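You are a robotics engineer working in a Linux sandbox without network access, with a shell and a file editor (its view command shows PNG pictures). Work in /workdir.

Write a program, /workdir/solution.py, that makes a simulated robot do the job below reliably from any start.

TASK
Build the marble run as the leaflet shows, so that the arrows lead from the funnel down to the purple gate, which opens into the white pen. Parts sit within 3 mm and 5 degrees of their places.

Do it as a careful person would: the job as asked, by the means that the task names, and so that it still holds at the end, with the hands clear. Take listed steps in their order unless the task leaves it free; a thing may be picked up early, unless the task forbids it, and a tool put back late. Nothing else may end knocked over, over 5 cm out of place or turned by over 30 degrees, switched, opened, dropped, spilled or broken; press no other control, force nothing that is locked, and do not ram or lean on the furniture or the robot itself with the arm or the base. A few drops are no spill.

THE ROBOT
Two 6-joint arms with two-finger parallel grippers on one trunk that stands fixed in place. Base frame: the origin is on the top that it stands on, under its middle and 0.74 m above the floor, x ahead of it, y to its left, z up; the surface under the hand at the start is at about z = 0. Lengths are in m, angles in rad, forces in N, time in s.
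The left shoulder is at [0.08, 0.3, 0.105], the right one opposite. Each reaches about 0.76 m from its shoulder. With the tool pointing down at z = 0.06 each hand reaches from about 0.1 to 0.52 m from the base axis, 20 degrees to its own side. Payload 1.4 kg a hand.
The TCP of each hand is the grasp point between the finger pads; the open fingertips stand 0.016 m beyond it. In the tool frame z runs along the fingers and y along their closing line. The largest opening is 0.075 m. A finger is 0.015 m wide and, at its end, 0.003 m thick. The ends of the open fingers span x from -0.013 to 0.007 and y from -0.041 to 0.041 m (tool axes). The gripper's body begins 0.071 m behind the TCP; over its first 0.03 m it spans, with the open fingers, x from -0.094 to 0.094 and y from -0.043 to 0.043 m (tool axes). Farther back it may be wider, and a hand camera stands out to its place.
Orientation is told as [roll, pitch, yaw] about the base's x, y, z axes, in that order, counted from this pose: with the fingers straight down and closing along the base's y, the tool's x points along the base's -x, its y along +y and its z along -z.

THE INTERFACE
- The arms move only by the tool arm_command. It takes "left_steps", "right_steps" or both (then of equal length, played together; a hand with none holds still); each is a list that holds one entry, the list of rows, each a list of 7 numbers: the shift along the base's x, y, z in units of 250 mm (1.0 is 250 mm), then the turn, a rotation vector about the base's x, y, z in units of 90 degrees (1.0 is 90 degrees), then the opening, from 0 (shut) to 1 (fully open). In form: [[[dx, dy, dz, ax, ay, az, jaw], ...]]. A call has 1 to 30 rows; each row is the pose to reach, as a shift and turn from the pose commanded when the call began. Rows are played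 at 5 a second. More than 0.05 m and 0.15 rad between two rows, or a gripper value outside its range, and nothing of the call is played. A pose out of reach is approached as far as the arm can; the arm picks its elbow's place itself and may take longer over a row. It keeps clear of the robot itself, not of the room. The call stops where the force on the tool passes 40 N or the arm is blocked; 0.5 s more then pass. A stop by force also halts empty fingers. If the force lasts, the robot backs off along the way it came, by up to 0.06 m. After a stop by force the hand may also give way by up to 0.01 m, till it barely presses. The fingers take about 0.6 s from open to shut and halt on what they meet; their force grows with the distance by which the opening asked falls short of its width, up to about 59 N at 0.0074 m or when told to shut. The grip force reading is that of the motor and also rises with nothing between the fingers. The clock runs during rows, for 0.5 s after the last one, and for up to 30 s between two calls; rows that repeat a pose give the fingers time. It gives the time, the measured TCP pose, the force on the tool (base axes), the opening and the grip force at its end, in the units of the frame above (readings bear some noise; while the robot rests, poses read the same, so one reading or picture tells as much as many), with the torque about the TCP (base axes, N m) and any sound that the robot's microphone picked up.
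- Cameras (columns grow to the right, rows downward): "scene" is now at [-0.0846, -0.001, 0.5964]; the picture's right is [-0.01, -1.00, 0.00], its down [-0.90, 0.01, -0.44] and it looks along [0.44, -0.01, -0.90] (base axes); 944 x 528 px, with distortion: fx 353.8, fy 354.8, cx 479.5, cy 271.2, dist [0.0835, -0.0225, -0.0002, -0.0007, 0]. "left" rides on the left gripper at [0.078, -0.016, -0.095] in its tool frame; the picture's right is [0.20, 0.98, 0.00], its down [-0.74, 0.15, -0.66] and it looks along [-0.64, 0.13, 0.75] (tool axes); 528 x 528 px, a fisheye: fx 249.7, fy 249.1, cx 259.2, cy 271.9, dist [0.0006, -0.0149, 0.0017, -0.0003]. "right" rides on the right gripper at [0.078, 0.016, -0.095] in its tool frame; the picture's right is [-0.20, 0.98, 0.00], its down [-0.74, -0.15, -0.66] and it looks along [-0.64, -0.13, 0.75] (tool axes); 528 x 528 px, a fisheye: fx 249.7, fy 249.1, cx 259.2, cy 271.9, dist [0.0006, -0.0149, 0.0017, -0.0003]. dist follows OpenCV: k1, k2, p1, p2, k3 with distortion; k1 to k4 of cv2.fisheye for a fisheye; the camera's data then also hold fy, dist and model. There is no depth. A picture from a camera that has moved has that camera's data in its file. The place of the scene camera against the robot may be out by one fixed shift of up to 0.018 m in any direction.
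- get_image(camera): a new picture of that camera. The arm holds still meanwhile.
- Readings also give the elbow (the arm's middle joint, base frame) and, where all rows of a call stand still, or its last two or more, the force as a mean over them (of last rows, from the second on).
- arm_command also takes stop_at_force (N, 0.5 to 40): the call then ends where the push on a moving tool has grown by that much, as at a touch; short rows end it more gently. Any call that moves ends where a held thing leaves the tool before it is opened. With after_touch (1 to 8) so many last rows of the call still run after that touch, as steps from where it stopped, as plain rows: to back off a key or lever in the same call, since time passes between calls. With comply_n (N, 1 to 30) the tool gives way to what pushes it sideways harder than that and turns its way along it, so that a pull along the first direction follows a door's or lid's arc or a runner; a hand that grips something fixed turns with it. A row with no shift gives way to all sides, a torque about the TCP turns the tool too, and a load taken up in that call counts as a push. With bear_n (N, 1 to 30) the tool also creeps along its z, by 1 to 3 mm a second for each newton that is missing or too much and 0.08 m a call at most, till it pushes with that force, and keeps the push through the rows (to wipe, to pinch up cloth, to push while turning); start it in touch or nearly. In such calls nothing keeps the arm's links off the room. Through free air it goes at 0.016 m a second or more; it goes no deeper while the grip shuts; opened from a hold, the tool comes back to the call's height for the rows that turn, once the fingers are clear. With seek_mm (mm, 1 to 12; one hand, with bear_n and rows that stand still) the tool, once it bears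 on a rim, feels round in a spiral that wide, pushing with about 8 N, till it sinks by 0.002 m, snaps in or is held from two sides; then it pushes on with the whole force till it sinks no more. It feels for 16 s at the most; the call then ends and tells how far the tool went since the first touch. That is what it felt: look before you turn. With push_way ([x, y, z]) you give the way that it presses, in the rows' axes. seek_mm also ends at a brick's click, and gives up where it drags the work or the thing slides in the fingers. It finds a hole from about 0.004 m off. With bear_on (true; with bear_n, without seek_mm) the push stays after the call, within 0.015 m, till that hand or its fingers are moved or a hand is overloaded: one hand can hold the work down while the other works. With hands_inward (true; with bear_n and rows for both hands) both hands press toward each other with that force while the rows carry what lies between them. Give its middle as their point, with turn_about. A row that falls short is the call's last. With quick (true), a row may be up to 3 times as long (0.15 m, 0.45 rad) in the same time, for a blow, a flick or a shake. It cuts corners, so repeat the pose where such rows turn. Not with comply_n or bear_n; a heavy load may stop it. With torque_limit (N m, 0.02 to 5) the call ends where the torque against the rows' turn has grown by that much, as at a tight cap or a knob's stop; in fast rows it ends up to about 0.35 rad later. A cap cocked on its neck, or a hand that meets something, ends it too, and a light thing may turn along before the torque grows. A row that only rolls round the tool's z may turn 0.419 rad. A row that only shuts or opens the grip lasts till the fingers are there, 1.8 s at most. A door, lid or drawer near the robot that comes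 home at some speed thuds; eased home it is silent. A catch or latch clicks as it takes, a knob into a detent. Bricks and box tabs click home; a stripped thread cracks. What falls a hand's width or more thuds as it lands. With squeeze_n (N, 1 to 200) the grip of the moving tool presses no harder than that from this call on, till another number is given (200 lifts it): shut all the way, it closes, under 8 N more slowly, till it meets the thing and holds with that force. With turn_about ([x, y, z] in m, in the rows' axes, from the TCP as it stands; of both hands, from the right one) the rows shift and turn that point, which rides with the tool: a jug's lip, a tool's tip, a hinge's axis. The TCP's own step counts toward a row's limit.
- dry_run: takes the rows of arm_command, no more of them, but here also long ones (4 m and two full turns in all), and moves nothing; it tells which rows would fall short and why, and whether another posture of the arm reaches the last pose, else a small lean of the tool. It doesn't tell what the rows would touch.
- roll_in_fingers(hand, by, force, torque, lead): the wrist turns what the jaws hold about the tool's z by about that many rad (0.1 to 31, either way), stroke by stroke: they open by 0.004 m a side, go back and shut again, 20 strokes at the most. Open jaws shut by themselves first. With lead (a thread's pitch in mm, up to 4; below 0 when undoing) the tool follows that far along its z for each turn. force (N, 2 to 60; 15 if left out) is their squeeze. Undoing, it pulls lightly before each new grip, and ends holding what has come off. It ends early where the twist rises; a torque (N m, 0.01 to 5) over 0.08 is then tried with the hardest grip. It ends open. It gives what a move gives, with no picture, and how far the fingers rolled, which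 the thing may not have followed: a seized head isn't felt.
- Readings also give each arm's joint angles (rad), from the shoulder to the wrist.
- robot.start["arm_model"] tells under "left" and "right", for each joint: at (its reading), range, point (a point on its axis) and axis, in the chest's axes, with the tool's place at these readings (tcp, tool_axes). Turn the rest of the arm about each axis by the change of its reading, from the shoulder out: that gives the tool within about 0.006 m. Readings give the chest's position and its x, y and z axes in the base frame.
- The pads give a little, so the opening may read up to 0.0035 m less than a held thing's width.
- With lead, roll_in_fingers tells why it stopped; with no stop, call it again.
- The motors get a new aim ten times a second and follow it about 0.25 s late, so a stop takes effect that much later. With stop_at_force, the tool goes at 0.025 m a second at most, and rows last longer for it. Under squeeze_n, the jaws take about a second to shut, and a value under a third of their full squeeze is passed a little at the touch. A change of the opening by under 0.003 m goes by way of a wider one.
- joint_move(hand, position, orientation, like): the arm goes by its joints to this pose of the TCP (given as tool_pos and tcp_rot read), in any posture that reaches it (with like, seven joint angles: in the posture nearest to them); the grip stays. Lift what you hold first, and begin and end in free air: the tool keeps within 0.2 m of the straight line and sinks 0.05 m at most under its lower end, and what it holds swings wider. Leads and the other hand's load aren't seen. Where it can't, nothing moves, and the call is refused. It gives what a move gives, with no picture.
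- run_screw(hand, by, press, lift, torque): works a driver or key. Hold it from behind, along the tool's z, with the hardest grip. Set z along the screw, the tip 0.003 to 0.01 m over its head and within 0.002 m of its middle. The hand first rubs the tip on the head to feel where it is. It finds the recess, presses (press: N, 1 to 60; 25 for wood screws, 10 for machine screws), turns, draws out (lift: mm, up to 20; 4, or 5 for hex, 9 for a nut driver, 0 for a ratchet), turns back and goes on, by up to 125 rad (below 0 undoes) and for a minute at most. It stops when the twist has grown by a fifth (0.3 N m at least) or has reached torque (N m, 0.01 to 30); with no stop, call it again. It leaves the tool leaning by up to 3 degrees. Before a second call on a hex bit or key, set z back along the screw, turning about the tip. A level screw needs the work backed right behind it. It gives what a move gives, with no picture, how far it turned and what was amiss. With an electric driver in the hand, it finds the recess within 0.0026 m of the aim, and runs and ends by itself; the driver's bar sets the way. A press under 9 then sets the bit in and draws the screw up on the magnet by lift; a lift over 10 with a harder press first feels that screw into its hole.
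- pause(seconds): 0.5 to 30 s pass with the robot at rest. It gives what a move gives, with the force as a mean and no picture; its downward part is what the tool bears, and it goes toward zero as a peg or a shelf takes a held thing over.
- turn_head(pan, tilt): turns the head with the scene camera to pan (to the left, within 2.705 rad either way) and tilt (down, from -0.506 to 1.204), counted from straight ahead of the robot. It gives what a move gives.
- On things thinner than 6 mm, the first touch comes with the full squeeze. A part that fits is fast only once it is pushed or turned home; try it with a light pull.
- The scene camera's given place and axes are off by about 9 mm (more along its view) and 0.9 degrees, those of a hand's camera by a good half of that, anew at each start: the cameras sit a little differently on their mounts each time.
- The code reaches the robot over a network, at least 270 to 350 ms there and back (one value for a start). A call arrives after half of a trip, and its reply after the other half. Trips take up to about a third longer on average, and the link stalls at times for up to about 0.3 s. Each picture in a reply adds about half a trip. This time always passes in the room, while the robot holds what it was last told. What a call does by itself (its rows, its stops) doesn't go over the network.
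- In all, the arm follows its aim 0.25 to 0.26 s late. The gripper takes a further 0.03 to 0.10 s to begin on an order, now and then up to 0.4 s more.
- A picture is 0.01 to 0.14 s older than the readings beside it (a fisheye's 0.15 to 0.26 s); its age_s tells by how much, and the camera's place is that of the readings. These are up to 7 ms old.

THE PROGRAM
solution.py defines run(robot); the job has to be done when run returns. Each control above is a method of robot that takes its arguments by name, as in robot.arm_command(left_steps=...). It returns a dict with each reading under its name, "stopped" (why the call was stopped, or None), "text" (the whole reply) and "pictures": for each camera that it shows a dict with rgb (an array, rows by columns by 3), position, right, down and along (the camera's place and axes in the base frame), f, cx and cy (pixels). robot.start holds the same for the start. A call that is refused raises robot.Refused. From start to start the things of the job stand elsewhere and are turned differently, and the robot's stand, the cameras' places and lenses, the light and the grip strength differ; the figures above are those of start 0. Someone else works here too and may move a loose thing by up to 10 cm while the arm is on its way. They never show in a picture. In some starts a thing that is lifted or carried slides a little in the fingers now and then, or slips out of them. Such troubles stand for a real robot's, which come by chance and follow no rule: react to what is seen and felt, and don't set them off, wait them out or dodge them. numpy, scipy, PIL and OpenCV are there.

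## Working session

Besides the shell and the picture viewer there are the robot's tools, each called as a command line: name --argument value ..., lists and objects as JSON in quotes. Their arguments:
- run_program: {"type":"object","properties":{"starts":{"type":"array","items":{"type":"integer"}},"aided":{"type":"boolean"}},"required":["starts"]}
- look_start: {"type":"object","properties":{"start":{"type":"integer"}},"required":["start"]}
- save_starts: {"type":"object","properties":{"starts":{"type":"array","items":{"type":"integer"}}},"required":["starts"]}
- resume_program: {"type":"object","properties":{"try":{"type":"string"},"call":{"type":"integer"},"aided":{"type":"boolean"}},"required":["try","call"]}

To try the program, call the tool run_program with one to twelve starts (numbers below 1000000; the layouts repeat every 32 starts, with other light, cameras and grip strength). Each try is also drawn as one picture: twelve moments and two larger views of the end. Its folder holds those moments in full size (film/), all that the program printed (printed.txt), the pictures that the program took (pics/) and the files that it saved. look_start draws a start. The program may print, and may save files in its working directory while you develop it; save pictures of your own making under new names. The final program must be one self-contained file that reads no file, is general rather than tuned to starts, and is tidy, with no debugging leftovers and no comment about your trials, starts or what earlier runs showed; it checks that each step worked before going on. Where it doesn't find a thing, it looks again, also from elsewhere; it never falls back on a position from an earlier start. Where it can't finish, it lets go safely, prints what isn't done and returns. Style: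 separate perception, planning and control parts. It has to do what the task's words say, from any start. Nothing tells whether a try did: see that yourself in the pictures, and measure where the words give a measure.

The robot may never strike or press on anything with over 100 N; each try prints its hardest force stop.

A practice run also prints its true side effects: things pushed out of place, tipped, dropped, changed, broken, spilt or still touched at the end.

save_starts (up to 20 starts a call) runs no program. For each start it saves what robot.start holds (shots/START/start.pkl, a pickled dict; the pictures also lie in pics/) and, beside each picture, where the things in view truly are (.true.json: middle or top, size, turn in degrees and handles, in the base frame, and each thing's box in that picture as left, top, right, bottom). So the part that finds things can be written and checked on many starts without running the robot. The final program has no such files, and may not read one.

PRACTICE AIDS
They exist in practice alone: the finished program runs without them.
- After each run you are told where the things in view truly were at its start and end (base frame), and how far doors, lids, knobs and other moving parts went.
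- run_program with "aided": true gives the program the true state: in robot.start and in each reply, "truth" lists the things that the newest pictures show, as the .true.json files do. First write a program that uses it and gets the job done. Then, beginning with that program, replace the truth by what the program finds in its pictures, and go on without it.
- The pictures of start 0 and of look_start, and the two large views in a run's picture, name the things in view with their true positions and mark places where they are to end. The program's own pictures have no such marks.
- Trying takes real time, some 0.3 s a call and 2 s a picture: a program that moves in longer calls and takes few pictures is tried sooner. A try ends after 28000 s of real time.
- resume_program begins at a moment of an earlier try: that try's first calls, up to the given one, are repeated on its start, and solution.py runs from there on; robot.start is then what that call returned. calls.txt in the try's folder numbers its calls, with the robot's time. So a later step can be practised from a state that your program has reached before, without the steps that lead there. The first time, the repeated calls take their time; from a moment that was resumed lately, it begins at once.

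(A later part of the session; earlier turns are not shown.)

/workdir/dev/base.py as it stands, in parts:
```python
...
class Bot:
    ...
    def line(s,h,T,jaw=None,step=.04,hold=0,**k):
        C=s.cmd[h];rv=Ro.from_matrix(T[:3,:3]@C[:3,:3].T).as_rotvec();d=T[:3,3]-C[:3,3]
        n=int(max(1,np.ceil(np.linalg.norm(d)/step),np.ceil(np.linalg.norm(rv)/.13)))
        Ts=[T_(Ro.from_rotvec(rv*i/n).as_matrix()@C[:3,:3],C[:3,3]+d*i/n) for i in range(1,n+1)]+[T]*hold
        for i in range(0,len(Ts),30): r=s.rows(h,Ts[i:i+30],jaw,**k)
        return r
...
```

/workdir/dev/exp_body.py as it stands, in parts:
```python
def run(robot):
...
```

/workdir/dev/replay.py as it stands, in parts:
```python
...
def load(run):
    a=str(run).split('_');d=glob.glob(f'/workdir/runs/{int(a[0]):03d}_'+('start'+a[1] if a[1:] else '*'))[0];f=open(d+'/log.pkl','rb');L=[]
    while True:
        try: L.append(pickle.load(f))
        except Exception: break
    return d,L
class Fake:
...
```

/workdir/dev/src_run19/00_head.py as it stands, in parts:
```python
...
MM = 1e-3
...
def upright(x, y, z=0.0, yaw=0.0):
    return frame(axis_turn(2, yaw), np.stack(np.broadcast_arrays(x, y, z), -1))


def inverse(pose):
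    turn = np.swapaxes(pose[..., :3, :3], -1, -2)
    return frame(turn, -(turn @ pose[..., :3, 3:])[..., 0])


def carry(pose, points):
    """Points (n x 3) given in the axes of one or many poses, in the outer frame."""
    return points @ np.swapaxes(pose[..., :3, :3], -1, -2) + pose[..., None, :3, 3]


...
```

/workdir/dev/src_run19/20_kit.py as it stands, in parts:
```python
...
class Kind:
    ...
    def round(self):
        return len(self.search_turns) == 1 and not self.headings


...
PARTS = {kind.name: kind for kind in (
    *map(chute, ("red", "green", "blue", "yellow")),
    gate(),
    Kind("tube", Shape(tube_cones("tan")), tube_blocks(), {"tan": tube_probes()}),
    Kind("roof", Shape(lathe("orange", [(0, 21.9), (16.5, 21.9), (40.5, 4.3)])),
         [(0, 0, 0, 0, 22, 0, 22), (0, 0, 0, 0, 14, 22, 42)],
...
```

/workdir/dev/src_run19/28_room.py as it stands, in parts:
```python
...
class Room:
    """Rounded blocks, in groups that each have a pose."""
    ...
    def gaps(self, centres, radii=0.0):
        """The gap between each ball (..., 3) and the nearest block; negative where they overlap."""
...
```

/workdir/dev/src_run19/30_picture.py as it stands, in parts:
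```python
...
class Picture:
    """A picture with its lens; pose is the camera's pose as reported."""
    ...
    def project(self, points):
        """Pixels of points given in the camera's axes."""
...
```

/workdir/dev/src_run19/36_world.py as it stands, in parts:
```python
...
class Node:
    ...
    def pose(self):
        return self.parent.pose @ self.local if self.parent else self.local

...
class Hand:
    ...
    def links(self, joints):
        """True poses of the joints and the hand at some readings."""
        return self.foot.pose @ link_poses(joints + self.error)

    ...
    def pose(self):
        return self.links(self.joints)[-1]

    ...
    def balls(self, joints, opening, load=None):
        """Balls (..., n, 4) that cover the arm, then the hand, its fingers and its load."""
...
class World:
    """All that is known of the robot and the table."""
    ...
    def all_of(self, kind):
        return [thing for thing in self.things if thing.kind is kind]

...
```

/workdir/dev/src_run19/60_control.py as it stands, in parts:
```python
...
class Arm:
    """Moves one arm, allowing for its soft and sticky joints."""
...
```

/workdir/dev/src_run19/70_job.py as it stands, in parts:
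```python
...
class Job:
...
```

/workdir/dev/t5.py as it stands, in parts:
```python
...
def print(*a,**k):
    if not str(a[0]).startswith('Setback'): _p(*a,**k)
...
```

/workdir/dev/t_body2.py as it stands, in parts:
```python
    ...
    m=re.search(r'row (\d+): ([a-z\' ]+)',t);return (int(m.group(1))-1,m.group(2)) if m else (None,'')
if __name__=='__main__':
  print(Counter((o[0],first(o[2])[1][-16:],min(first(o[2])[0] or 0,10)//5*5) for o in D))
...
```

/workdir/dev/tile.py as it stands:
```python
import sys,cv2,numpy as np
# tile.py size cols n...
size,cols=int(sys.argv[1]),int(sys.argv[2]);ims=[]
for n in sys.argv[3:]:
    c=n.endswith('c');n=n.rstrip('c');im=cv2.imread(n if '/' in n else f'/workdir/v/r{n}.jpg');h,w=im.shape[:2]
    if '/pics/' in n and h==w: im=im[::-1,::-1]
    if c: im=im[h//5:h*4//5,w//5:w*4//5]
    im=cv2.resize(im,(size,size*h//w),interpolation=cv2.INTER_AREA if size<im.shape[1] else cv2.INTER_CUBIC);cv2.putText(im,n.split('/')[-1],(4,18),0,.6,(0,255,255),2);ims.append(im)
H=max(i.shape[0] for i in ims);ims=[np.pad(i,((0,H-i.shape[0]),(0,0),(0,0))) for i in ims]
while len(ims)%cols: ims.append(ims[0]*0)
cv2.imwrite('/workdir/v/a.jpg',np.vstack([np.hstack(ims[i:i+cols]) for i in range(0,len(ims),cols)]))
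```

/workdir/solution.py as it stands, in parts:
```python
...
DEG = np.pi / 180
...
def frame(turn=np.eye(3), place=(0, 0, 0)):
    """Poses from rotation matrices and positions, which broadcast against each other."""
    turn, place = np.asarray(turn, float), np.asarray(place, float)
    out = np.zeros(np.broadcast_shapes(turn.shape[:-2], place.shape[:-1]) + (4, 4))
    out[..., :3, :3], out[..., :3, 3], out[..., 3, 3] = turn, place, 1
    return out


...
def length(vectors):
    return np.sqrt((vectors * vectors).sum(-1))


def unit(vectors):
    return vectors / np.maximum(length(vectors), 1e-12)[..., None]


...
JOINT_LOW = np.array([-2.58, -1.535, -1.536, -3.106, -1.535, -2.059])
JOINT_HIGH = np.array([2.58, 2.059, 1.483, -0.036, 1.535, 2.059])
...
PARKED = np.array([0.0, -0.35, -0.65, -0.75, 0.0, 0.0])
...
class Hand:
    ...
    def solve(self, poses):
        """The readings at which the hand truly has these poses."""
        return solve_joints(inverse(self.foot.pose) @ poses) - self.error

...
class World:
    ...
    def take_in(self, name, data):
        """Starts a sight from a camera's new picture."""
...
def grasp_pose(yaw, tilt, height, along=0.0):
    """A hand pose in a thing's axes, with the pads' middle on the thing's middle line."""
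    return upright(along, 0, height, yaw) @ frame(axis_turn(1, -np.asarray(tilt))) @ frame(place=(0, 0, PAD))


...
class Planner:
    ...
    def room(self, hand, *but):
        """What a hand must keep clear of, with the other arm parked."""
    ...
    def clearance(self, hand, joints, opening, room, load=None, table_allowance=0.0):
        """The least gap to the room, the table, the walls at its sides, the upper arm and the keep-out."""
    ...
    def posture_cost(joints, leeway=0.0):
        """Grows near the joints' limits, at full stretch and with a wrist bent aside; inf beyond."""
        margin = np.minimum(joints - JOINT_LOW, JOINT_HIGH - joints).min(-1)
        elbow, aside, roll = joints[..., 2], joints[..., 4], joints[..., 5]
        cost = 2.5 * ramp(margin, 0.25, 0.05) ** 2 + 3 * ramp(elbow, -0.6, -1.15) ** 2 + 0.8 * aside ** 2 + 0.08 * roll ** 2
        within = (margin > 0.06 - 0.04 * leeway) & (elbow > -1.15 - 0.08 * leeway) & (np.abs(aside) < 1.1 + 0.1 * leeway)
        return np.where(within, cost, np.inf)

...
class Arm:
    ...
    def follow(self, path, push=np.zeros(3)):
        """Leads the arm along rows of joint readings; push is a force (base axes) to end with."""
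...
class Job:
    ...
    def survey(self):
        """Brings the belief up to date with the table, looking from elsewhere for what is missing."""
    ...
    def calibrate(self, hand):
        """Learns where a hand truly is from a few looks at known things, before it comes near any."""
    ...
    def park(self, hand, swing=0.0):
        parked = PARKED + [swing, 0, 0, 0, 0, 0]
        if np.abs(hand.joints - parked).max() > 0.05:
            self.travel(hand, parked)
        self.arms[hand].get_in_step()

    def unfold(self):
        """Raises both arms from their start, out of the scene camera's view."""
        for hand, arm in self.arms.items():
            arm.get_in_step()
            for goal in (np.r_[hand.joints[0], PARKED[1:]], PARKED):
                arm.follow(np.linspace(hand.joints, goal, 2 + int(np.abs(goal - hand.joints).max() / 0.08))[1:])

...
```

```bash
cd /workdir/dev; cat > t8.py <<'E'
from replay import *
r=Fake('19_24');job=Job(r);w=job.world
fit=World.fit
def fit2(self,s):
    fit(self,s)
    if r.i==366:
        h=w.hands['right'];f=w.all_of(PARTS['funnel'])[0]
        print('funnel',f.pose[:3,3])
        F=upright(.311,-.387,0)
        pts=carry(inverse(h.pose)@F,MM*np.array([(29.3*np.cos(a),29.3*np.sin(a),42) for a in np.arange(16)*np.pi/8]))/MM
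        print(pts.round(0))
        b=h.balls(h.joints,h.width);g=Room([(f.kind.blocks,F)]).gaps(b[:,:3],b[:,3]);print((g/MM).round(0))
        n,k,o=r.L[365];print(np.array(k['right_steps'][0])[-8:,:3]*250)
        raise End
    return s
World.fit=fit2
try: job.run()
except End: pass
E
python3 t8.py; cat exp_body.py | head -30; ls ../v | head -80
```

```text
funnel [ 0.31 -0.39 -0.  ]
[[ 119. -112.   88.]
 [ 122. -101.   90.]
 [ 121.  -90.   90.]
 [ 117.  -79.   86.]
 [ 111.  -72.   81.]
 [ 102.  -68.   74.]
 [  93.  -69.   67.]
 [  86.  -74.   60.]
 [  80.  -83.   55.]
 [  77.  -94.   53.]
 [  78. -105.   53.]
 [  82. -115.   57.]
 [  88. -123.   62.]
 [  97. -127.   69.]
 [ 105. -126.   76.]
 [ 113. -121.   83.]]
[60. 60. 60. 60. 60. 60. 60. 60. 48. 60. 60. 28. 53. 60. 60. 60. 60. 60. 60. 60. 60. 60. 60. 60. 60. 60. 60. 60. 60. 60. 60. 60. 60. 60. 60. 60. 60. 60. 47.]
[[ -47.28  -44.85 -507.26]
 [ -68.57  -48.7  -520.9 ]
 [ -90.97  -52.57 -531.91]
 [-111.4   -55.98 -539.36]
 [-129.22  -58.91 -544.  ]
 [-144.81  -61.44 -546.71]
 [-158.53  -63.65 -548.09]
 [-158.53  -63.65 -548.09]]

def run(robot):
    import pickle
    job=Job(robot);job.unfold();w=job.world;rng=np.random.default_rng(1);out=[]
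    w.table_y=(-2,2)
    ROBOT_BLOCKS[:4]=[(60,y,0,0,30,0,130) for y in(-300,300)]
    for place,count in(((.145,.301),260),((.157,.32),200),((.095,.163),120),((.165,.19),120),((.138,.393),120),((.072,.447),100),((.13,.23),120)):
        C=[]
        for hand,arm in job.arms.items():
            room=job.planner.room(hand)
            yaw,tilt,z=np.array(list(itertools.product(AROUND,np.arange(-50,61,10)*DEG,(.024,.042)))).T
            H=frame(place=(*place,0))@grasp_pose(yaw,tilt,z);Q=hand.solve(np.stack([H@frame(place=(0,0,.06)),H@frame(place=(0,0,.03)),H]))
            ok=np.isfinite(job.planner.posture_cost(Q[1:]).max(0))
            ok[ok]=job.planner.clearance(hand,Q[2,ok],.058,room,table_allowance=.013)>-.004
            C+=[(hand,arm,Q[:,i],yaw[i],tilt[i],z[i]) for i in np.flatnonzero(ok)]
        for i in rng.permutation(len(C))[:count]:
            hand,arm,Q,yaw,tilt,z=C[i];top=Q[0] if np.isfinite(Q[0]).all() else Q[1]
            mid=hand.solve(shifted(hand.links(top)[-1],[.04,0,.05]))
            if not np.isfinite(job.planner.posture_cost(mid,1)): mid=top
            qs=np.r_[np.linspace(PARKED,mid,9)[1:],np.linspace(mid,top,3)[1:],np.linspace(top,Q[2],7)[1:]]
            rows=[[*(pose_step(arm.aimed,P)/np.repeat([.25,np.pi/2],3)).tolist(),.058/.075] for P in hand.read_pose(qs)]
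            try: t=robot.dry_run(**{hand.name+'_steps':[rows]})['text']
            except robot.Refused as e: t='REFUSED '+str(e)
            out.append((hand.name,qs,t,place,yaw,tilt,z))
        print(place,len(C),sum('every' in o[2] for o in out if o[3]==place))
    pickle.dump(out,open('body.pkl','wb'))
a.jpg
a.png
all.jpg
b.jpg
c5.pkl
col.png
e14.pkl
e30.pkl
e5.pkl
f0.jpg
f1.jpg
f10.jpg
f11.jpg
f12.jpg
f13.jpg
f14.jpg
f15.jpg
f16.jpg
f17.jpg
f18.jpg
f19.jpg
f2.jpg
f20.jpg
f21.jpg
f22.jpg
f23.jpg
f24.jpg
f25.jpg
f26.jpg
f27.jpg
f28.jpg
f29.jpg
f3.jpg
f30.jpg
f31.jpg
f4.jpg
f5.jpg
f6.jpg
f7.jpg
f8.jpg
f9.jpg
l14.pkl
l30.pkl
l5.pkl
l5.png
leafs.jpg
m0.jpg
m1.jpg
m2.jpg
m3.jpg
m4.jpg
m5.jpg
m6.jpg
m7.jpg
r10.jpg
r102.jpg
r103.jpg
r105.jpg
r107.jpg
r108.jpg
r11.jpg
r110.jpg
r113.jpg
r114.jpg
r115.jpg
r117.jpg
r118.jpg
r119.jpg
r12.jpg
r123.jpg
r13.jpg
r133.jpg
r137.jpg
r14.jpg
r15.jpg
r150.jpg
r151.jpg
r152.jpg
r153.jpg
r154.jpg
```

```bash
cd /workdir/dev; cat > t8.py <<'E'
from replay import *
r=Fake('19_24');job=Job(r);w=job.world
fol=Arm.follow
def fol2(self,path,*a,**k):
    if r.i==364:
        h=self.hand;f=w.all_of(PARTS['funnel'])[0];F=f.pose
        for q in path[-10:]:
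            b=h.balls(q,h.width);g=Room([(f.kind.blocks,F)]).gaps(b[:,:3],b[:,3]);P=h.links(q)[-1]
            print(q.round(2).tolist(),(P[:3,3]/MM).round(),'gap',(g.min()/MM).round(),g.argmin(),'funnel top in hand',(carry(inverse(P)@F,np.array([[0,0,.042]]))[0]/MM).round())
        raise End
    return fol(self,path,*a,**k)
Arm.follow=fol2
try: job.run()
except End: pass
E
python3 t8.py; python3 tile.py 640 2 ../runs/019_start24/film/04_581s.png ../runs/019_start24/film/03_384s.png ../runs/019_start24/film/00_0s.png ../start0/pics/000_scene.png
```

```text
[0.03, -0.07, 0.18, -0.35, -0.17, 0.2] [ 327. -330.  159.] gap 60.0 0 funnel top in hand [ -51.  -24. -118.]
[0.03, -0.04, 0.26, -0.35, -0.19, 0.23] [ 309. -335.  132.] gap 60.0 0 funnel top in hand [-18. -30. -98.]
[0.03, -0.01, 0.34, -0.34, -0.21, 0.25] [ 288. -340.  109.] gap 59.0 30 funnel top in hand [ 12. -38. -76.]
[0.03, 0.02, 0.42, -0.33, -0.23, 0.27] [ 265. -344.   90.] gap 39.0 30 funnel top in hand [ 38. -47. -51.]
[0.03, 0.05, 0.49, -0.32, -0.25, 0.28] [ 244. -348.   76.] gap 31.0 30 funnel top in hand [ 57. -56. -28.]
[0.03, 0.07, 0.56, -0.31, -0.26, 0.3] [ 222. -352.   65.] gap 33.0 34 funnel top in hand [ 72. -66.  -3.]
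[0.03, 0.1, 0.62, -0.31, -0.28, 0.32] [ 202. -356.   58.] gap 36.0 36 funnel top in hand [ 83. -76.  20.]
[0.03, 0.12, 0.67, -0.3, -0.29, 0.33] [ 184. -359.   53.] gap 33.0 11 funnel top in hand [ 91. -84.  40.]
[0.03, 0.14, 0.72, -0.3, -0.3, 0.34] [ 169. -361.   50.] gap 28.0 11 funnel top in hand [ 95. -92.  58.]
[0.03, 0.15, 0.76, -0.29, -0.31, 0.35] [ 156. -363.   49.] gap 27.0 11 funnel top in hand [ 98. -98.  74.]
```

View /workdir/v/a.jpg

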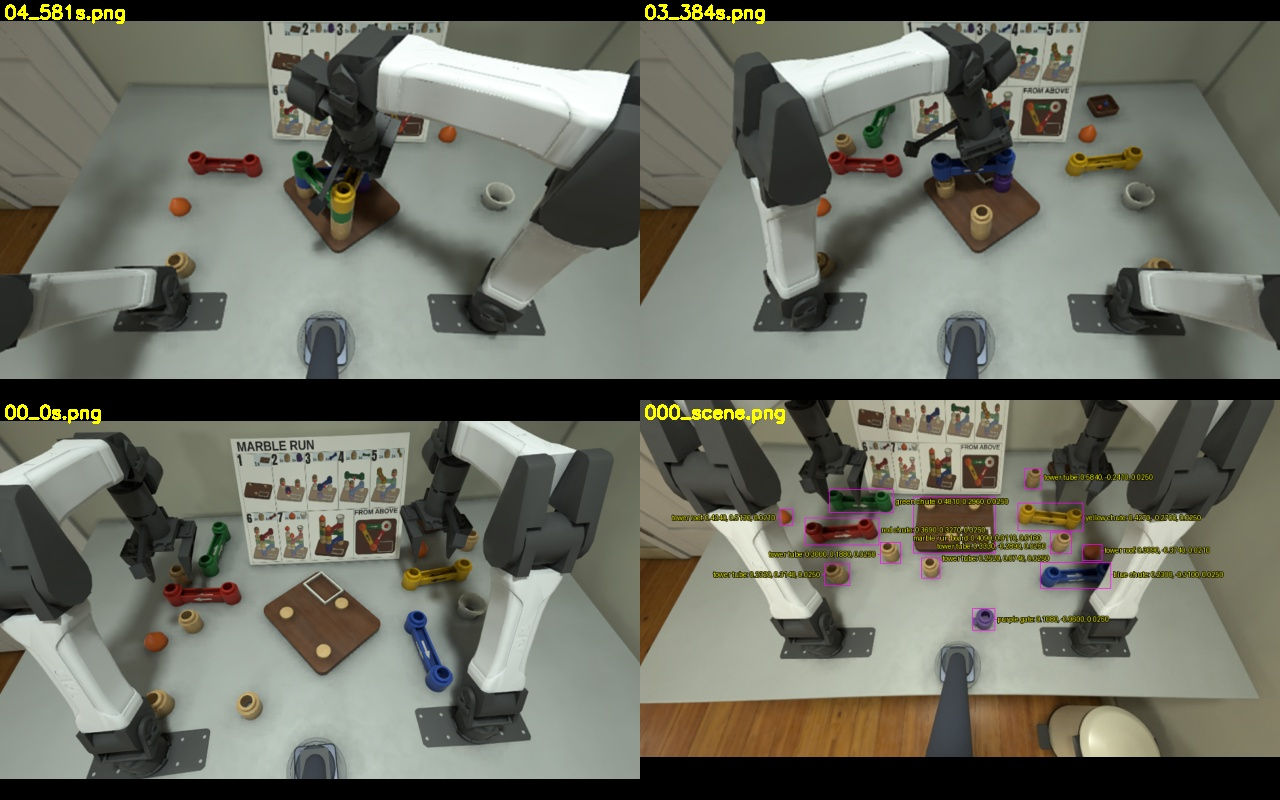

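```bash
cd /workdir/dev; cat lib.py | head -60; cat > exp_shape.py <<'E'

def run(robot):
    job=Job(robot);job.unfold();w=job.world
    job.survey()
    L,R=w.hands['left'],w.hands['right']
    job.calibrate(L);job.park(L);job.calibrate(R);job.park(R)
    import pickle;out=[]
    def go(hand,P):
        q=hand.solve(P)
        if not np.isfinite(job.planner.posture_cost(q,1)): print('no');return False
        job.arms[hand].follow(np.linspace(hand.joints,q,2+int(np.abs(q-hand.joints).max()/0.08))[1:]);return True
    def snap(cam):
        d=robot.get_image(camera=cam)['pictures'][cam];s=w.take_in(cam,d)
        out.append((cam,d,s.camera.pose,R.pose,R.balls(R.joints,R.width),R.links(R.joints)))
    robot.turn_head(pan=-0.3,tilt=0.55)
    for yaw,tilt in ((0,0),(90,0),(150,0),(-60,0),(45,-30),(30,60),(110,40)):
        if go(R,frame(place=(0.27,-0.08,0.3))@grasp_pose(yaw*DEG,tilt*DEG,0)): snap('scene')
    for yaw,tilt in ((90,0),(45,0),(135,0),(0,0),(90,30),(60,60)):
        if go(R,frame(place=(0.33,-0.08,0.25))@grasp_pose(yaw*DEG,tilt*DEG,0)):
            if go(L,frame(place=(0.33,0.1,0.34))@grasp_pose(-70*DEG,90*DEG,0)): snap('left')
    pickle.dump(out,open('shape.pkl','wb'))
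E
cat src/*.py exp_shape.py > ../solution.py
```

```text
import sys,json,pickle,time,glob,os;sys.path.insert(0,'/workdir/dev')
os.environ.setdefault('OPENBLAS_NUM_THREADS','1')
for _f in sorted(glob.glob('/workdir/dev/src/*.py')): exec(compile(open(_f).read(),_f,'exec'))
np.set_printoptions(precision=2,suppress=True,linewidth=170)
from lay import truth
NAMES={'marble run board':BOARD,'marble run leaflet':LEAFLET,'purple gate':PARTS['gate'],'tower tube':PARTS['tube'],'tower roof':PARTS['roof'],'marble funnel':PARTS['funnel'],**{k:v for k,v in PARTS.items() if 'chute' in k}}
def truth_pose(t):
    T=upright(t['centre'][0],t['centre'][1],t['foot_top_z'][0],t['yaw']*DEG)
    if 'leaflet' in t['name']: return T@upright(0,-.0965)
    return T@upright(-.0035,0) if t['name']=='purple gate' else T
def draw(world,sight,scale=2,things=None):
    pic=sight.picture;bodies=world.bodies(sight.camera);B=outline(pic,bodies,range(len(bodies)-pic.fisheye));X=B.seen_from([b[1] for b in bodies]);px=pic.project(X)
    im=cv2.resize(np.clip(pic.rgb[...,::-1]*170,0,255).astype(np.uint8),None,fx=scale,fy=scale,interpolation=cv2.INTER_CUBIC)
    if len(B):
      off,q=find_edges(pic,B,px,np.full(len(B),3.))
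      for p,o,w in zip(px,off,q): cv2.circle(im,tuple(((p+.5)*scale*16-8).astype(int).tolist()),int(5*scale),(0,255,0) if w>.25 and abs(o)<1.5 else (255,0,255),-1,cv2.LINE_AA,4)
    return np.ascontiguousarray(im[::-1,::-1]) if pic.fisheye else im
```

run_program --starts '[24]' --aided true

```text
start 24: the program ran to its end; ended at 142 s after 65 calls; force stops 0; side effects: none; picture: runs/020_start24/film.png
truly, at the start (base frame, m): marble run board middle [0.32, -0.03, 0.016], turned 36.0 degrees; purple gate middle [0.471, -0.549, 0.025], turned -57.0 degrees; blue chute middle [0.212, -0.255, 0.025], turned -175.0 degrees; green chute middle [0.575, 0.251, 0.025], turned -7.0 degrees; yellow chute middle [0.42, -0.34, 0.025], turned 98.0 degrees; red chute middle [0.412, 0.259, 0.025], turned 87.0 degrees; tower tube middle [0.332, 0.275, 0.025], turned -134.0 degrees; tower tube middle [0.145, 0.301, 0.025], turned 4.0 degrees; tower tube middle [0.123, 0.125, 0.025], turned -138.0 degrees; tower tube middle [0.478, 0.326, 0.025], turned -91.0 degrees; tower tube middle [0.534, -0.464, 0.025], turned -123.0 degrees; marble funnel middle [0.311, -0.387, 0.021], turned -88.0 degrees; tower roof middle [0.293, 0.348, 0.021], turned 164.0 degrees; tower roof middle [0.525, -0.327, 0.021], turned -126.0 degrees; marble middle [0.629, -0.38, 0.012], turned -90.0 degrees; marble dish middle [0.635, -0.39, 0.011], turned -78.0 degrees
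truly, at the end (base frame, m): marble run board middle [0.32, -0.03, 0.016], turned 36.0 degrees; purple gate middle [0.471, -0.549, 0.025], turned -57.0 degrees; blue chute middle [0.212, -0.255, 0.025], turned -175.0 degrees; green chute middle [0.575, 0.251, 0.025], turned -7.0 degrees; yellow chute middle [0.42, -0.34, 0.025], turned 98.0 degrees; red chute middle [0.412, 0.259, 0.025], turned 87.0 degrees; tower tube middle [0.332, 0.275, 0.025], turned -134.0 degrees; tower tube middle [0.145, 0.301, 0.025], turned 4.0 degrees; tower tube middle [0.123, 0.125, 0.025], turned -138.0 degrees; tower tube middle [0.478, 0.326, 0.025], turned -91.0 degrees; tower tube middle [0.534, -0.464, 0.025], turned -123.0 degrees; marble funnel middle [0.311, -0.387, 0.021], turned -88.0 degrees; tower roof middle [0.293, 0.348, 0.021], turned 164.0 degrees; tower roof middle [0.525, -0.327, 0.021], turned -126.0 degrees; marble run leaflet middle [0.606, -0.06, 0.133], turned -92.0 degrees
no
no
no
no
no
no
no
no
no
no
no
```

```bash
cd /workdir/dev; cat > exp_shape.py <<'E'

def run(robot):
    job=Job(robot);job.unfold();w=job.world
    job.survey()
    L,R=w.hands['left'],w.hands['right']
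    job.calibrate(L);job.park(L);job.calibrate(R);job.park(R)
    import pickle;out=[]
    def goq(hand,q):
        job.arms[hand].follow(np.linspace(hand.joints,q,2+int(np.abs(q-hand.joints).max()/0.08))[1:]);return True
    def snap(cam):
        d=robot.get_image(camera=cam)['pictures'][cam];s=w.take_in(cam,d)
        out.append((cam,d,s.camera.pose,R.pose,R.balls(R.joints,R.width),R.links(R.joints)))
    robot.turn_head(pan=-0.3,tilt=0.7)
    rng=np.random.default_rng(0)
    for base in ([0.55,0.0,-0.15,-0.5,0,0],[0.75,-0.3,0.1,-1.2,-0.8,0]):
      for k,roll in enumerate((-1.9,-1.0,0,1.0,1.9)):
        q=np.array(base[:5]+[roll]);goq(R,q)
        if k==0:
            target=carry(R.pose,np.array([[.044,0,.07]]))[0]
            Q=rng.uniform(JOINT_LOW+.15,JOINT_HIGH-.15,(60000,6));C=L.links(Q)[:,-1]@L.camera.local
            v=carry(inverse(C),target[None])[:,0];u=carry(inverse(R.pose),C[:,:3,3])-[.044,0,.07]
            c=np.abs(length(v)-.24)*10+length(unit(v)-unit(np.array([0,.25,1])))*3+np.abs(unit(u)[:,2])*2+.1*length(Q-PARKED)
            for i in np.argsort(c):
                b=L.balls(Q[i],.075);rb=R.balls(R.joints,.075)
                if b[:,2].min()>.15 and (length(b[:,None,:3]-rb[:,:3])-b[:,None,3]-rb[:,3]).min()>.06 and b[:,0].max()<.5: break
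            print(Q[i].round(2),v[i],u[i]);goq(L,Q[i])
        snap('scene');snap('left')
      goq(L,PARKED)
    pickle.dump(out,open('shape.pkl','wb'))
E
cat src/*.py exp_shape.py > ../solution.py
```

```text
(no output)
```

run_program --starts '[24]' --aided true

```text
start 24: the program crashed; ended at 127 s after 54 calls; force stops 1, the hardest at 40 N; side effects: none; picture: runs/021_start24/film.png
truly, at the start (base frame, m): marble run board middle [0.32, -0.03, 0.016], turned 36.0 degrees; purple gate middle [0.471, -0.549, 0.025], turned -57.0 degrees; blue chute middle [0.212, -0.255, 0.025], turned -175.0 degrees; green chute middle [0.575, 0.251, 0.025], turned -7.0 degrees; yellow chute middle [0.42, -0.34, 0.025], turned 98.0 degrees; red chute middle [0.412, 0.259, 0.025], turned 87.0 degrees; tower tube middle [0.332, 0.275, 0.025], turned -134.0 degrees; tower tube middle [0.145, 0.301, 0.025], turned 4.0 degrees; tower tube middle [0.123, 0.125, 0.025], turned -138.0 degrees; tower tube middle [0.478, 0.326, 0.025], turned -91.0 degrees; tower tube middle [0.534, -0.464, 0.025], turned -123.0 degrees; marble funnel middle [0.311, -0.387, 0.021], turned -88.0 degrees; tower roof middle [0.293, 0.348, 0.021], turned 164.0 degrees; tower roof middle [0.525, -0.327, 0.021], turned -126.0 degrees; marble middle [0.629, -0.38, 0.012], turned -90.0 degrees; marble dish middle [0.635, -0.39, 0.011], turned -78.0 degrees
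truly, at the end (base frame, m): marble run board middle [0.32, -0.03, 0.016], turned 36.0 degrees; purple gate middle [0.471, -0.549, 0.025], turned -57.0 degrees; blue chute middle [0.239, -0.331, 0.025], turned -161.0 degrees; green chute middle [0.575, 0.251, 0.025], turned -7.0 degrees; yellow chute middle [0.42, -0.34, 0.025], turned 98.0 degrees; red chute middle [0.412, 0.259, 0.025], turned 87.0 degrees; tower tube middle [0.332, 0.275, 0.025], turned -134.0 degrees; tower tube middle [0.145, 0.301, 0.025], turned 4.0 degrees; tower tube middle [0.534, -0.464, 0.025], turned -123.0 degrees; tower tube middle [0.137, -0.375, 0.025], turned -67.0 degrees; marble funnel middle [0.311, -0.387, 0.021], turned -88.0 degrees; tower roof middle [0.293, 0.348, 0.021], turned 164.0 degrees; tower roof middle [0.525, -0.327, 0.021], turned -126.0 degrees; marble run leaflet middle [0.606, -0.06, 0.133], turned -92.0 degrees
[-1.33  0.1   0.22 -1.31  0.46  0.64] [0.03623176 0.12862263 0.25497943] [-0.04465191 -0.28433417  0.00559597]
Traceback (most recent call last):
  File "solution.py", line 2072, in run
    print(Q[i].round(2),v[i],u[i]);goq(L,Q[i])
                                   ~~~^^^^^^^^
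  File "solution.py", line 2055, in goq
    job.arms[hand].follow(np.linspace(hand.joints,q,2+int(np.abs(q-hand.joints).max()/0.08))[1:]);return True
    ~~~~~~~~~~~~~~~~~~~~~^^^^^^^^^^^^^^^^^^^^^^^^^^^^^^^^^^^^^^^^^^^^^^^^^^^^^^^^^^^^^^^^^^^^^^^^
  File "solution.py", line 1648, in follow
    self._play(self.hand.read_pose(np.array(aims + aims[-1:])))
    ~~~~~~~~~~^^^^^^^^^^^^^^^^^^^^^^^^^^^^^^^^^^^^^^^^^^^^^^^^^
  File "solution.py", line 1635, in _play
    raise Setback(f"the {self.hand.name} arm stopped short: {self.readings['stopped'] or 'out of reach'}")
<run_path>.Setback: the left arm stopped short: stopped in row 18 (left hand): the force on the tool passed its limit at 40 N (the readings are from after the stop) (hand on the other arm); the commanded pose is now the measured one
```

```bash
cd /workdir/dev; python3 - <<'E'
s=open('exp_shape.py').read()
a=s.index("                b=L.balls(Q[i]");b=s.index("            print(Q[i]")
s=s[:a]+"""                b=L.balls(np.linspace(L.joints,Q[i],25),.075).reshape(-1,4);rb=np.concatenate([R.balls(np.r_[q[:5],x],.075) for x in(-2,-1,0,1,2)])
                if b[:,2].min()>.15 and (length(b[:,None,:3]-rb[:,:3])-b[:,None,3]-rb[:,3]).min()>.05 and b[:,0].max()<.5 and job.planner.clearance(L,np.linspace(L.joints,Q[i],25),.075,job.planner.room(L)).min()>.03: break
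"""+s[b:]
s=s.replace("for base in ([0.55,0.0,-0.15,-0.5,0,0],[0.75,-0.3,0.1,-1.2,-0.8,0]):","for base in ([0.45,0.0,-0.15,-0.5,0,0],[0.6,-0.3,0.1,-1.2,-0.8,0]):")
open('exp_shape.py','w').write(s)
E
cat src/*.py exp_shape.py > ../solution.py
```

```text
(no output)
```

run_program --starts '[24]' --aided true

```text
start 24: the program ran to its end; ended at 203 s after 95 calls; force stops 0; side effects: none; picture: runs/022_start24/film.png
truly, at the start (base frame, m): marble run board middle [0.32, -0.03, 0.016], turned 36.0 degrees; purple gate middle [0.471, -0.549, 0.025], turned -57.0 degrees; blue chute middle [0.212, -0.255, 0.025], turned -175.0 degrees; green chute middle [0.575, 0.251, 0.025], turned -7.0 degrees; yellow chute middle [0.42, -0.34, 0.025], turned 98.0 degrees; red chute middle [0.412, 0.259, 0.025], turned 87.0 degrees; tower tube middle [0.332, 0.275, 0.025], turned -134.0 degrees; tower tube middle [0.145, 0.301, 0.025], turned 4.0 degrees; tower tube middle [0.123, 0.125, 0.025], turned -138.0 degrees; tower tube middle [0.478, 0.326, 0.025], turned -91.0 degrees; tower tube middle [0.534, -0.464, 0.025], turned -123.0 degrees; marble funnel middle [0.311, -0.387, 0.021], turned -88.0 degrees; tower roof middle [0.293, 0.348, 0.021], turned 164.0 degrees; tower roof middle [0.525, -0.327, 0.021], turned -126.0 degrees; marble middle [0.629, -0.38, 0.012], turned -90.0 degrees; marble dish middle [0.635, -0.39, 0.011], turned -78.0 degrees
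truly, at the end (base frame, m): marble run board middle [0.32, -0.03, 0.016], turned 36.0 degrees; purple gate middle [0.471, -0.549, 0.025], turned -57.0 degrees; blue chute middle [0.212, -0.255, 0.025], turned -175.0 degrees; green chute middle [0.575, 0.251, 0.025], turned -7.0 degrees; yellow chute middle [0.42, -0.34, 0.025], turned 98.0 degrees; red chute middle [0.412, 0.259, 0.025], turned 87.0 degrees; tower tube middle [0.332, 0.275, 0.025], turned -134.0 degrees; tower tube middle [0.145, 0.301, 0.025], turned 4.0 degrees; tower tube middle [0.478, 0.326, 0.025], turned -91.0 degrees; tower tube middle [0.534, -0.464, 0.025], turned -123.0 degrees; tower tube middle [0.138, -0.374, 0.025], turned -66.0 degrees; marble funnel middle [0.311, -0.387, 0.021], turned -88.0 degrees; tower roof middle [0.293, 0.348, 0.021], turned 164.0 degrees; tower roof middle [0.525, -0.327, 0.021], turned -126.0 degrees; marble run leaflet middle [0.606, -0.06, 0.133], turned -92.0 degrees
[-1.15 -0.36  0.88 -2.15  0.89 -1.84] [0.00740277 0.07005946 0.34011209] [-0.33274893 -0.09658897 -0.02425044]
[-0.44 -0.27  0.37 -1.53 -0.55 -1.16] [-0.03987322  0.04729923  0.38388766] [-0.34962148 -0.17017385  0.00158282]
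```

```bash
cd /workdir/dev; cat > t9.py <<'E'
from lib import *
O=pickle.load(open('/workdir/runs/022_start24/shape.pkl','rb'));ims=[]
for cam,d,C,H,B,links in O:
    p=Picture(d);V=inverse(C);c=p.project(carry(V@H,np.array([[.03,0,.07]])))[0];dist=length(carry(V@H,np.array([[.03,0,.07]]))[0]);half=int(.15*p.focal[0]/dist);S=400/(2*half)
    M=np.float32([[S,0,200-S*c[0]],[0,S,200-S*c[1]]]);im=cv2.warpAffine((255*(d['rgb'][...,::-1]/255.)**.6).astype(np.uint8),M,(400,400),flags=cv2.INTER_CUBIC)
    mask=np.zeros((400,400),np.uint8)
    for b in B[5:]:
        x=carry(V,b[None,:3])[0];u=np.linalg.svd(x[None])[2][1:];a=np.arange(24)*np.pi/12
        px=(p.project(x+b[3]*np.c_[np.cos(a),np.sin(a)]@u)-c)*S+200;cv2.fillPoly(mask,[px.round().astype(np.int32)],255)
    cv2.drawContours(im,cv2.findContours(mask,cv2.RETR_LIST,cv2.CHAIN_APPROX_NONE)[0],-1,(0,255,0),1)
    e=(carry(inverse(H),C[None,:3,3])[0]/MM).round();cv2.putText(im,f'{len(ims)} {e}',(4,16),0,.5,(0,0,255),1)
    ims.append(im)
s=ims[0::2];l=ims[1::2]
cv2.imwrite('../v/a.jpg',np.vstack([np.hstack(s[:5]),np.hstack(s[5:]),np.hstack(l[:5]),np.hstack(l[5:])]))
E
python3 t9.py
```

```text
(no output)
```

View /workdir/v/a.jpg

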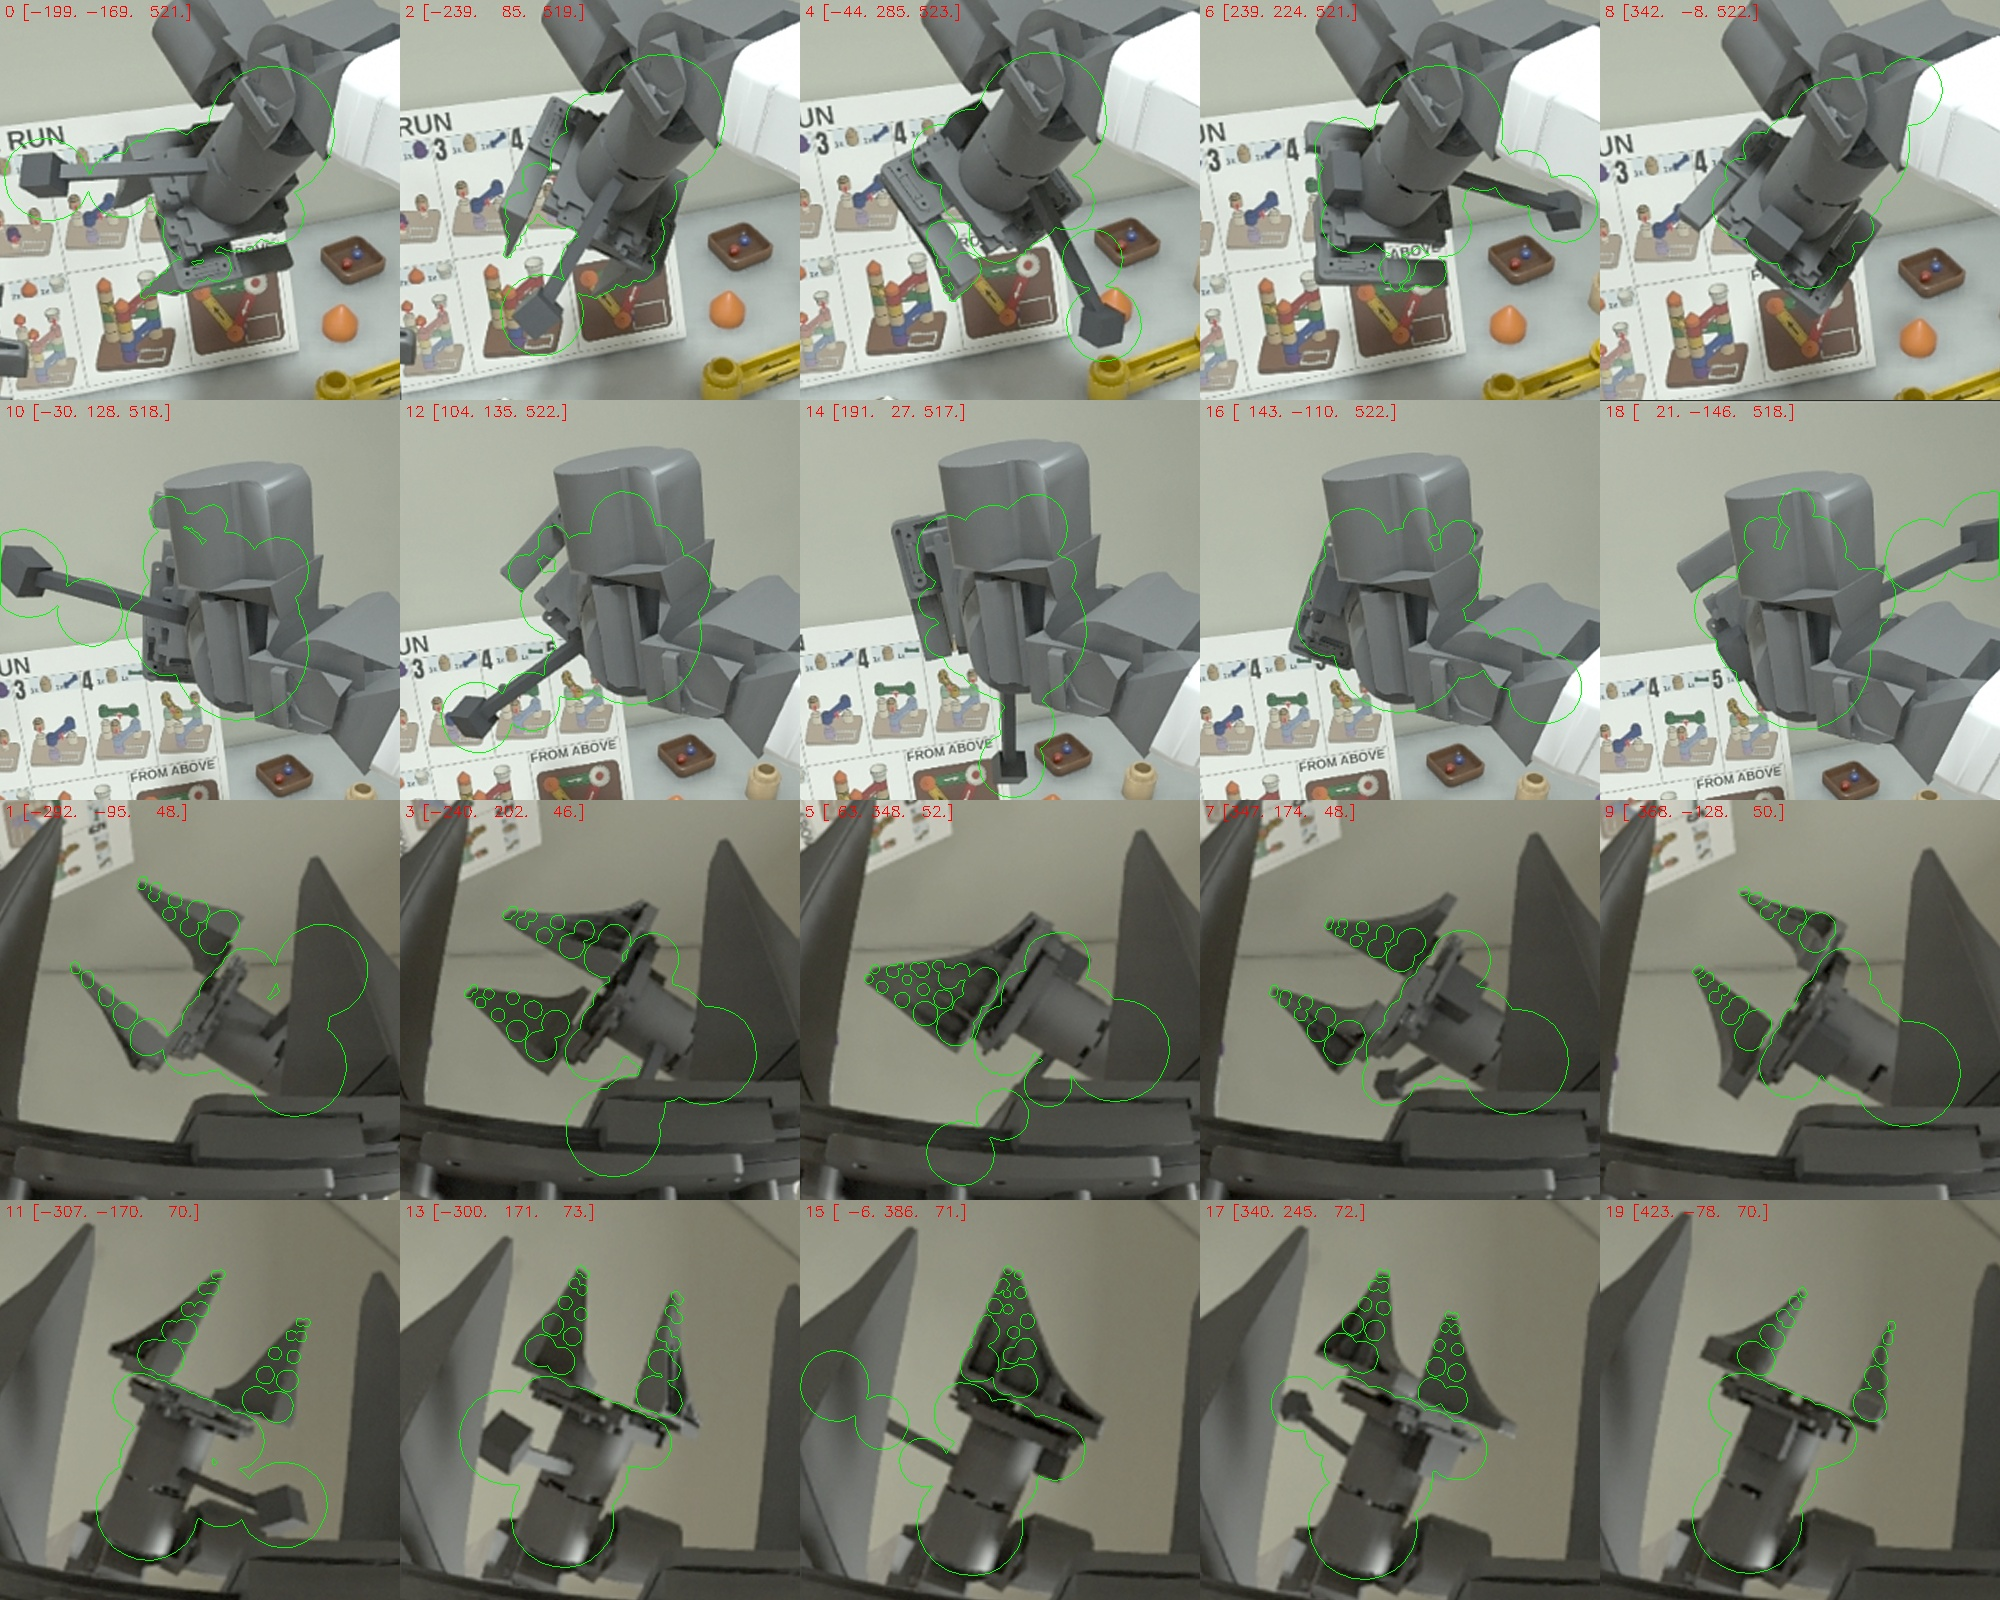

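```bash
cd /workdir/dev; cat > t10.py <<'E'
from lib import *
O=pickle.load(open('/workdir/runs/022_start24/shape.pkl','rb'));ims=[]
def rect(i,axis,level,ur,vr,link=None,S=3.2):
    cam,d,C,H,B,links=O[i];p=Picture(d);F=H if link is None else links[link]
    u,v=np.meshgrid(np.arange(*ur,1/S),np.arange(*vr,1/S));ax=[k for k in range(3) if k!=axis];P=np.zeros(u.shape+(3,));P[...,axis]=level;P[...,ax[0]]=u;P[...,ax[1]]=v
    px=p.project(carry(inverse(C)@F,P.reshape(-1,3)*MM)).reshape(u.shape+(2,)).astype(np.float32)
    im=cv2.remap((255*(d['rgb'][...,::-1]/255.)**.6).astype(np.uint8),px,None,cv2.INTER_CUBIC);o=im.copy()
    for a in range(-200,300,20):
        x=int((a-ur[0])*S);y=int((a-vr[0])*S);cv2.line(o,(x,0),(x,9999),(0,255,0));cv2.line(o,(0,y),(9999,y),(0,255,0))
    im=cv2.addWeighted(im,.75,o,.25,0)
    for a in range(-200,300,20):
        x=int((a-ur[0])*S);y=int((a-vr[0])*S);cv2.putText(im,str(a),(x-8,12),0,.4,(0,0,255));cv2.putText(im,str(a),(0,y+4),0,.4,(0,0,255))
    e=(carry(inverse(F),C[None,:3,3])[0]/MM).round();cv2.putText(im,f'{i} {"xyz"[axis]}={level} {e}',(30,30),0,.5,(255,0,0),1)
    return im
if __name__=='__main__':
  ims=[rect(15,1,52,(-60,120),(-30,150)),rect(19,0,85,(-90,90),(-30,150)),rect(9,0,85,(-90,90),(-30,150)),rect(6,2,66,(-50,130),(-90,90)),rect(14,2,66,(-50,130),(-90,90)),rect(0,2,66,(-50,130),(-90,90))]
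  cv2.imwrite('../v/a.jpg',np.vstack([np.hstack(ims[:3]),np.hstack(ims[3:])]))
  ims=[rect(0,1,0,(-110,130),(-90,150),4,2.4),rect(10,2,0,(-110,130),(-120,120),4,2.4),rect(15,1,0,(-110,130),(-120,120),4,2.4)]
  cv2.imwrite('../v/b.jpg',np.hstack(ims))
E
python3 t10.py
```

```text
(no output)
```

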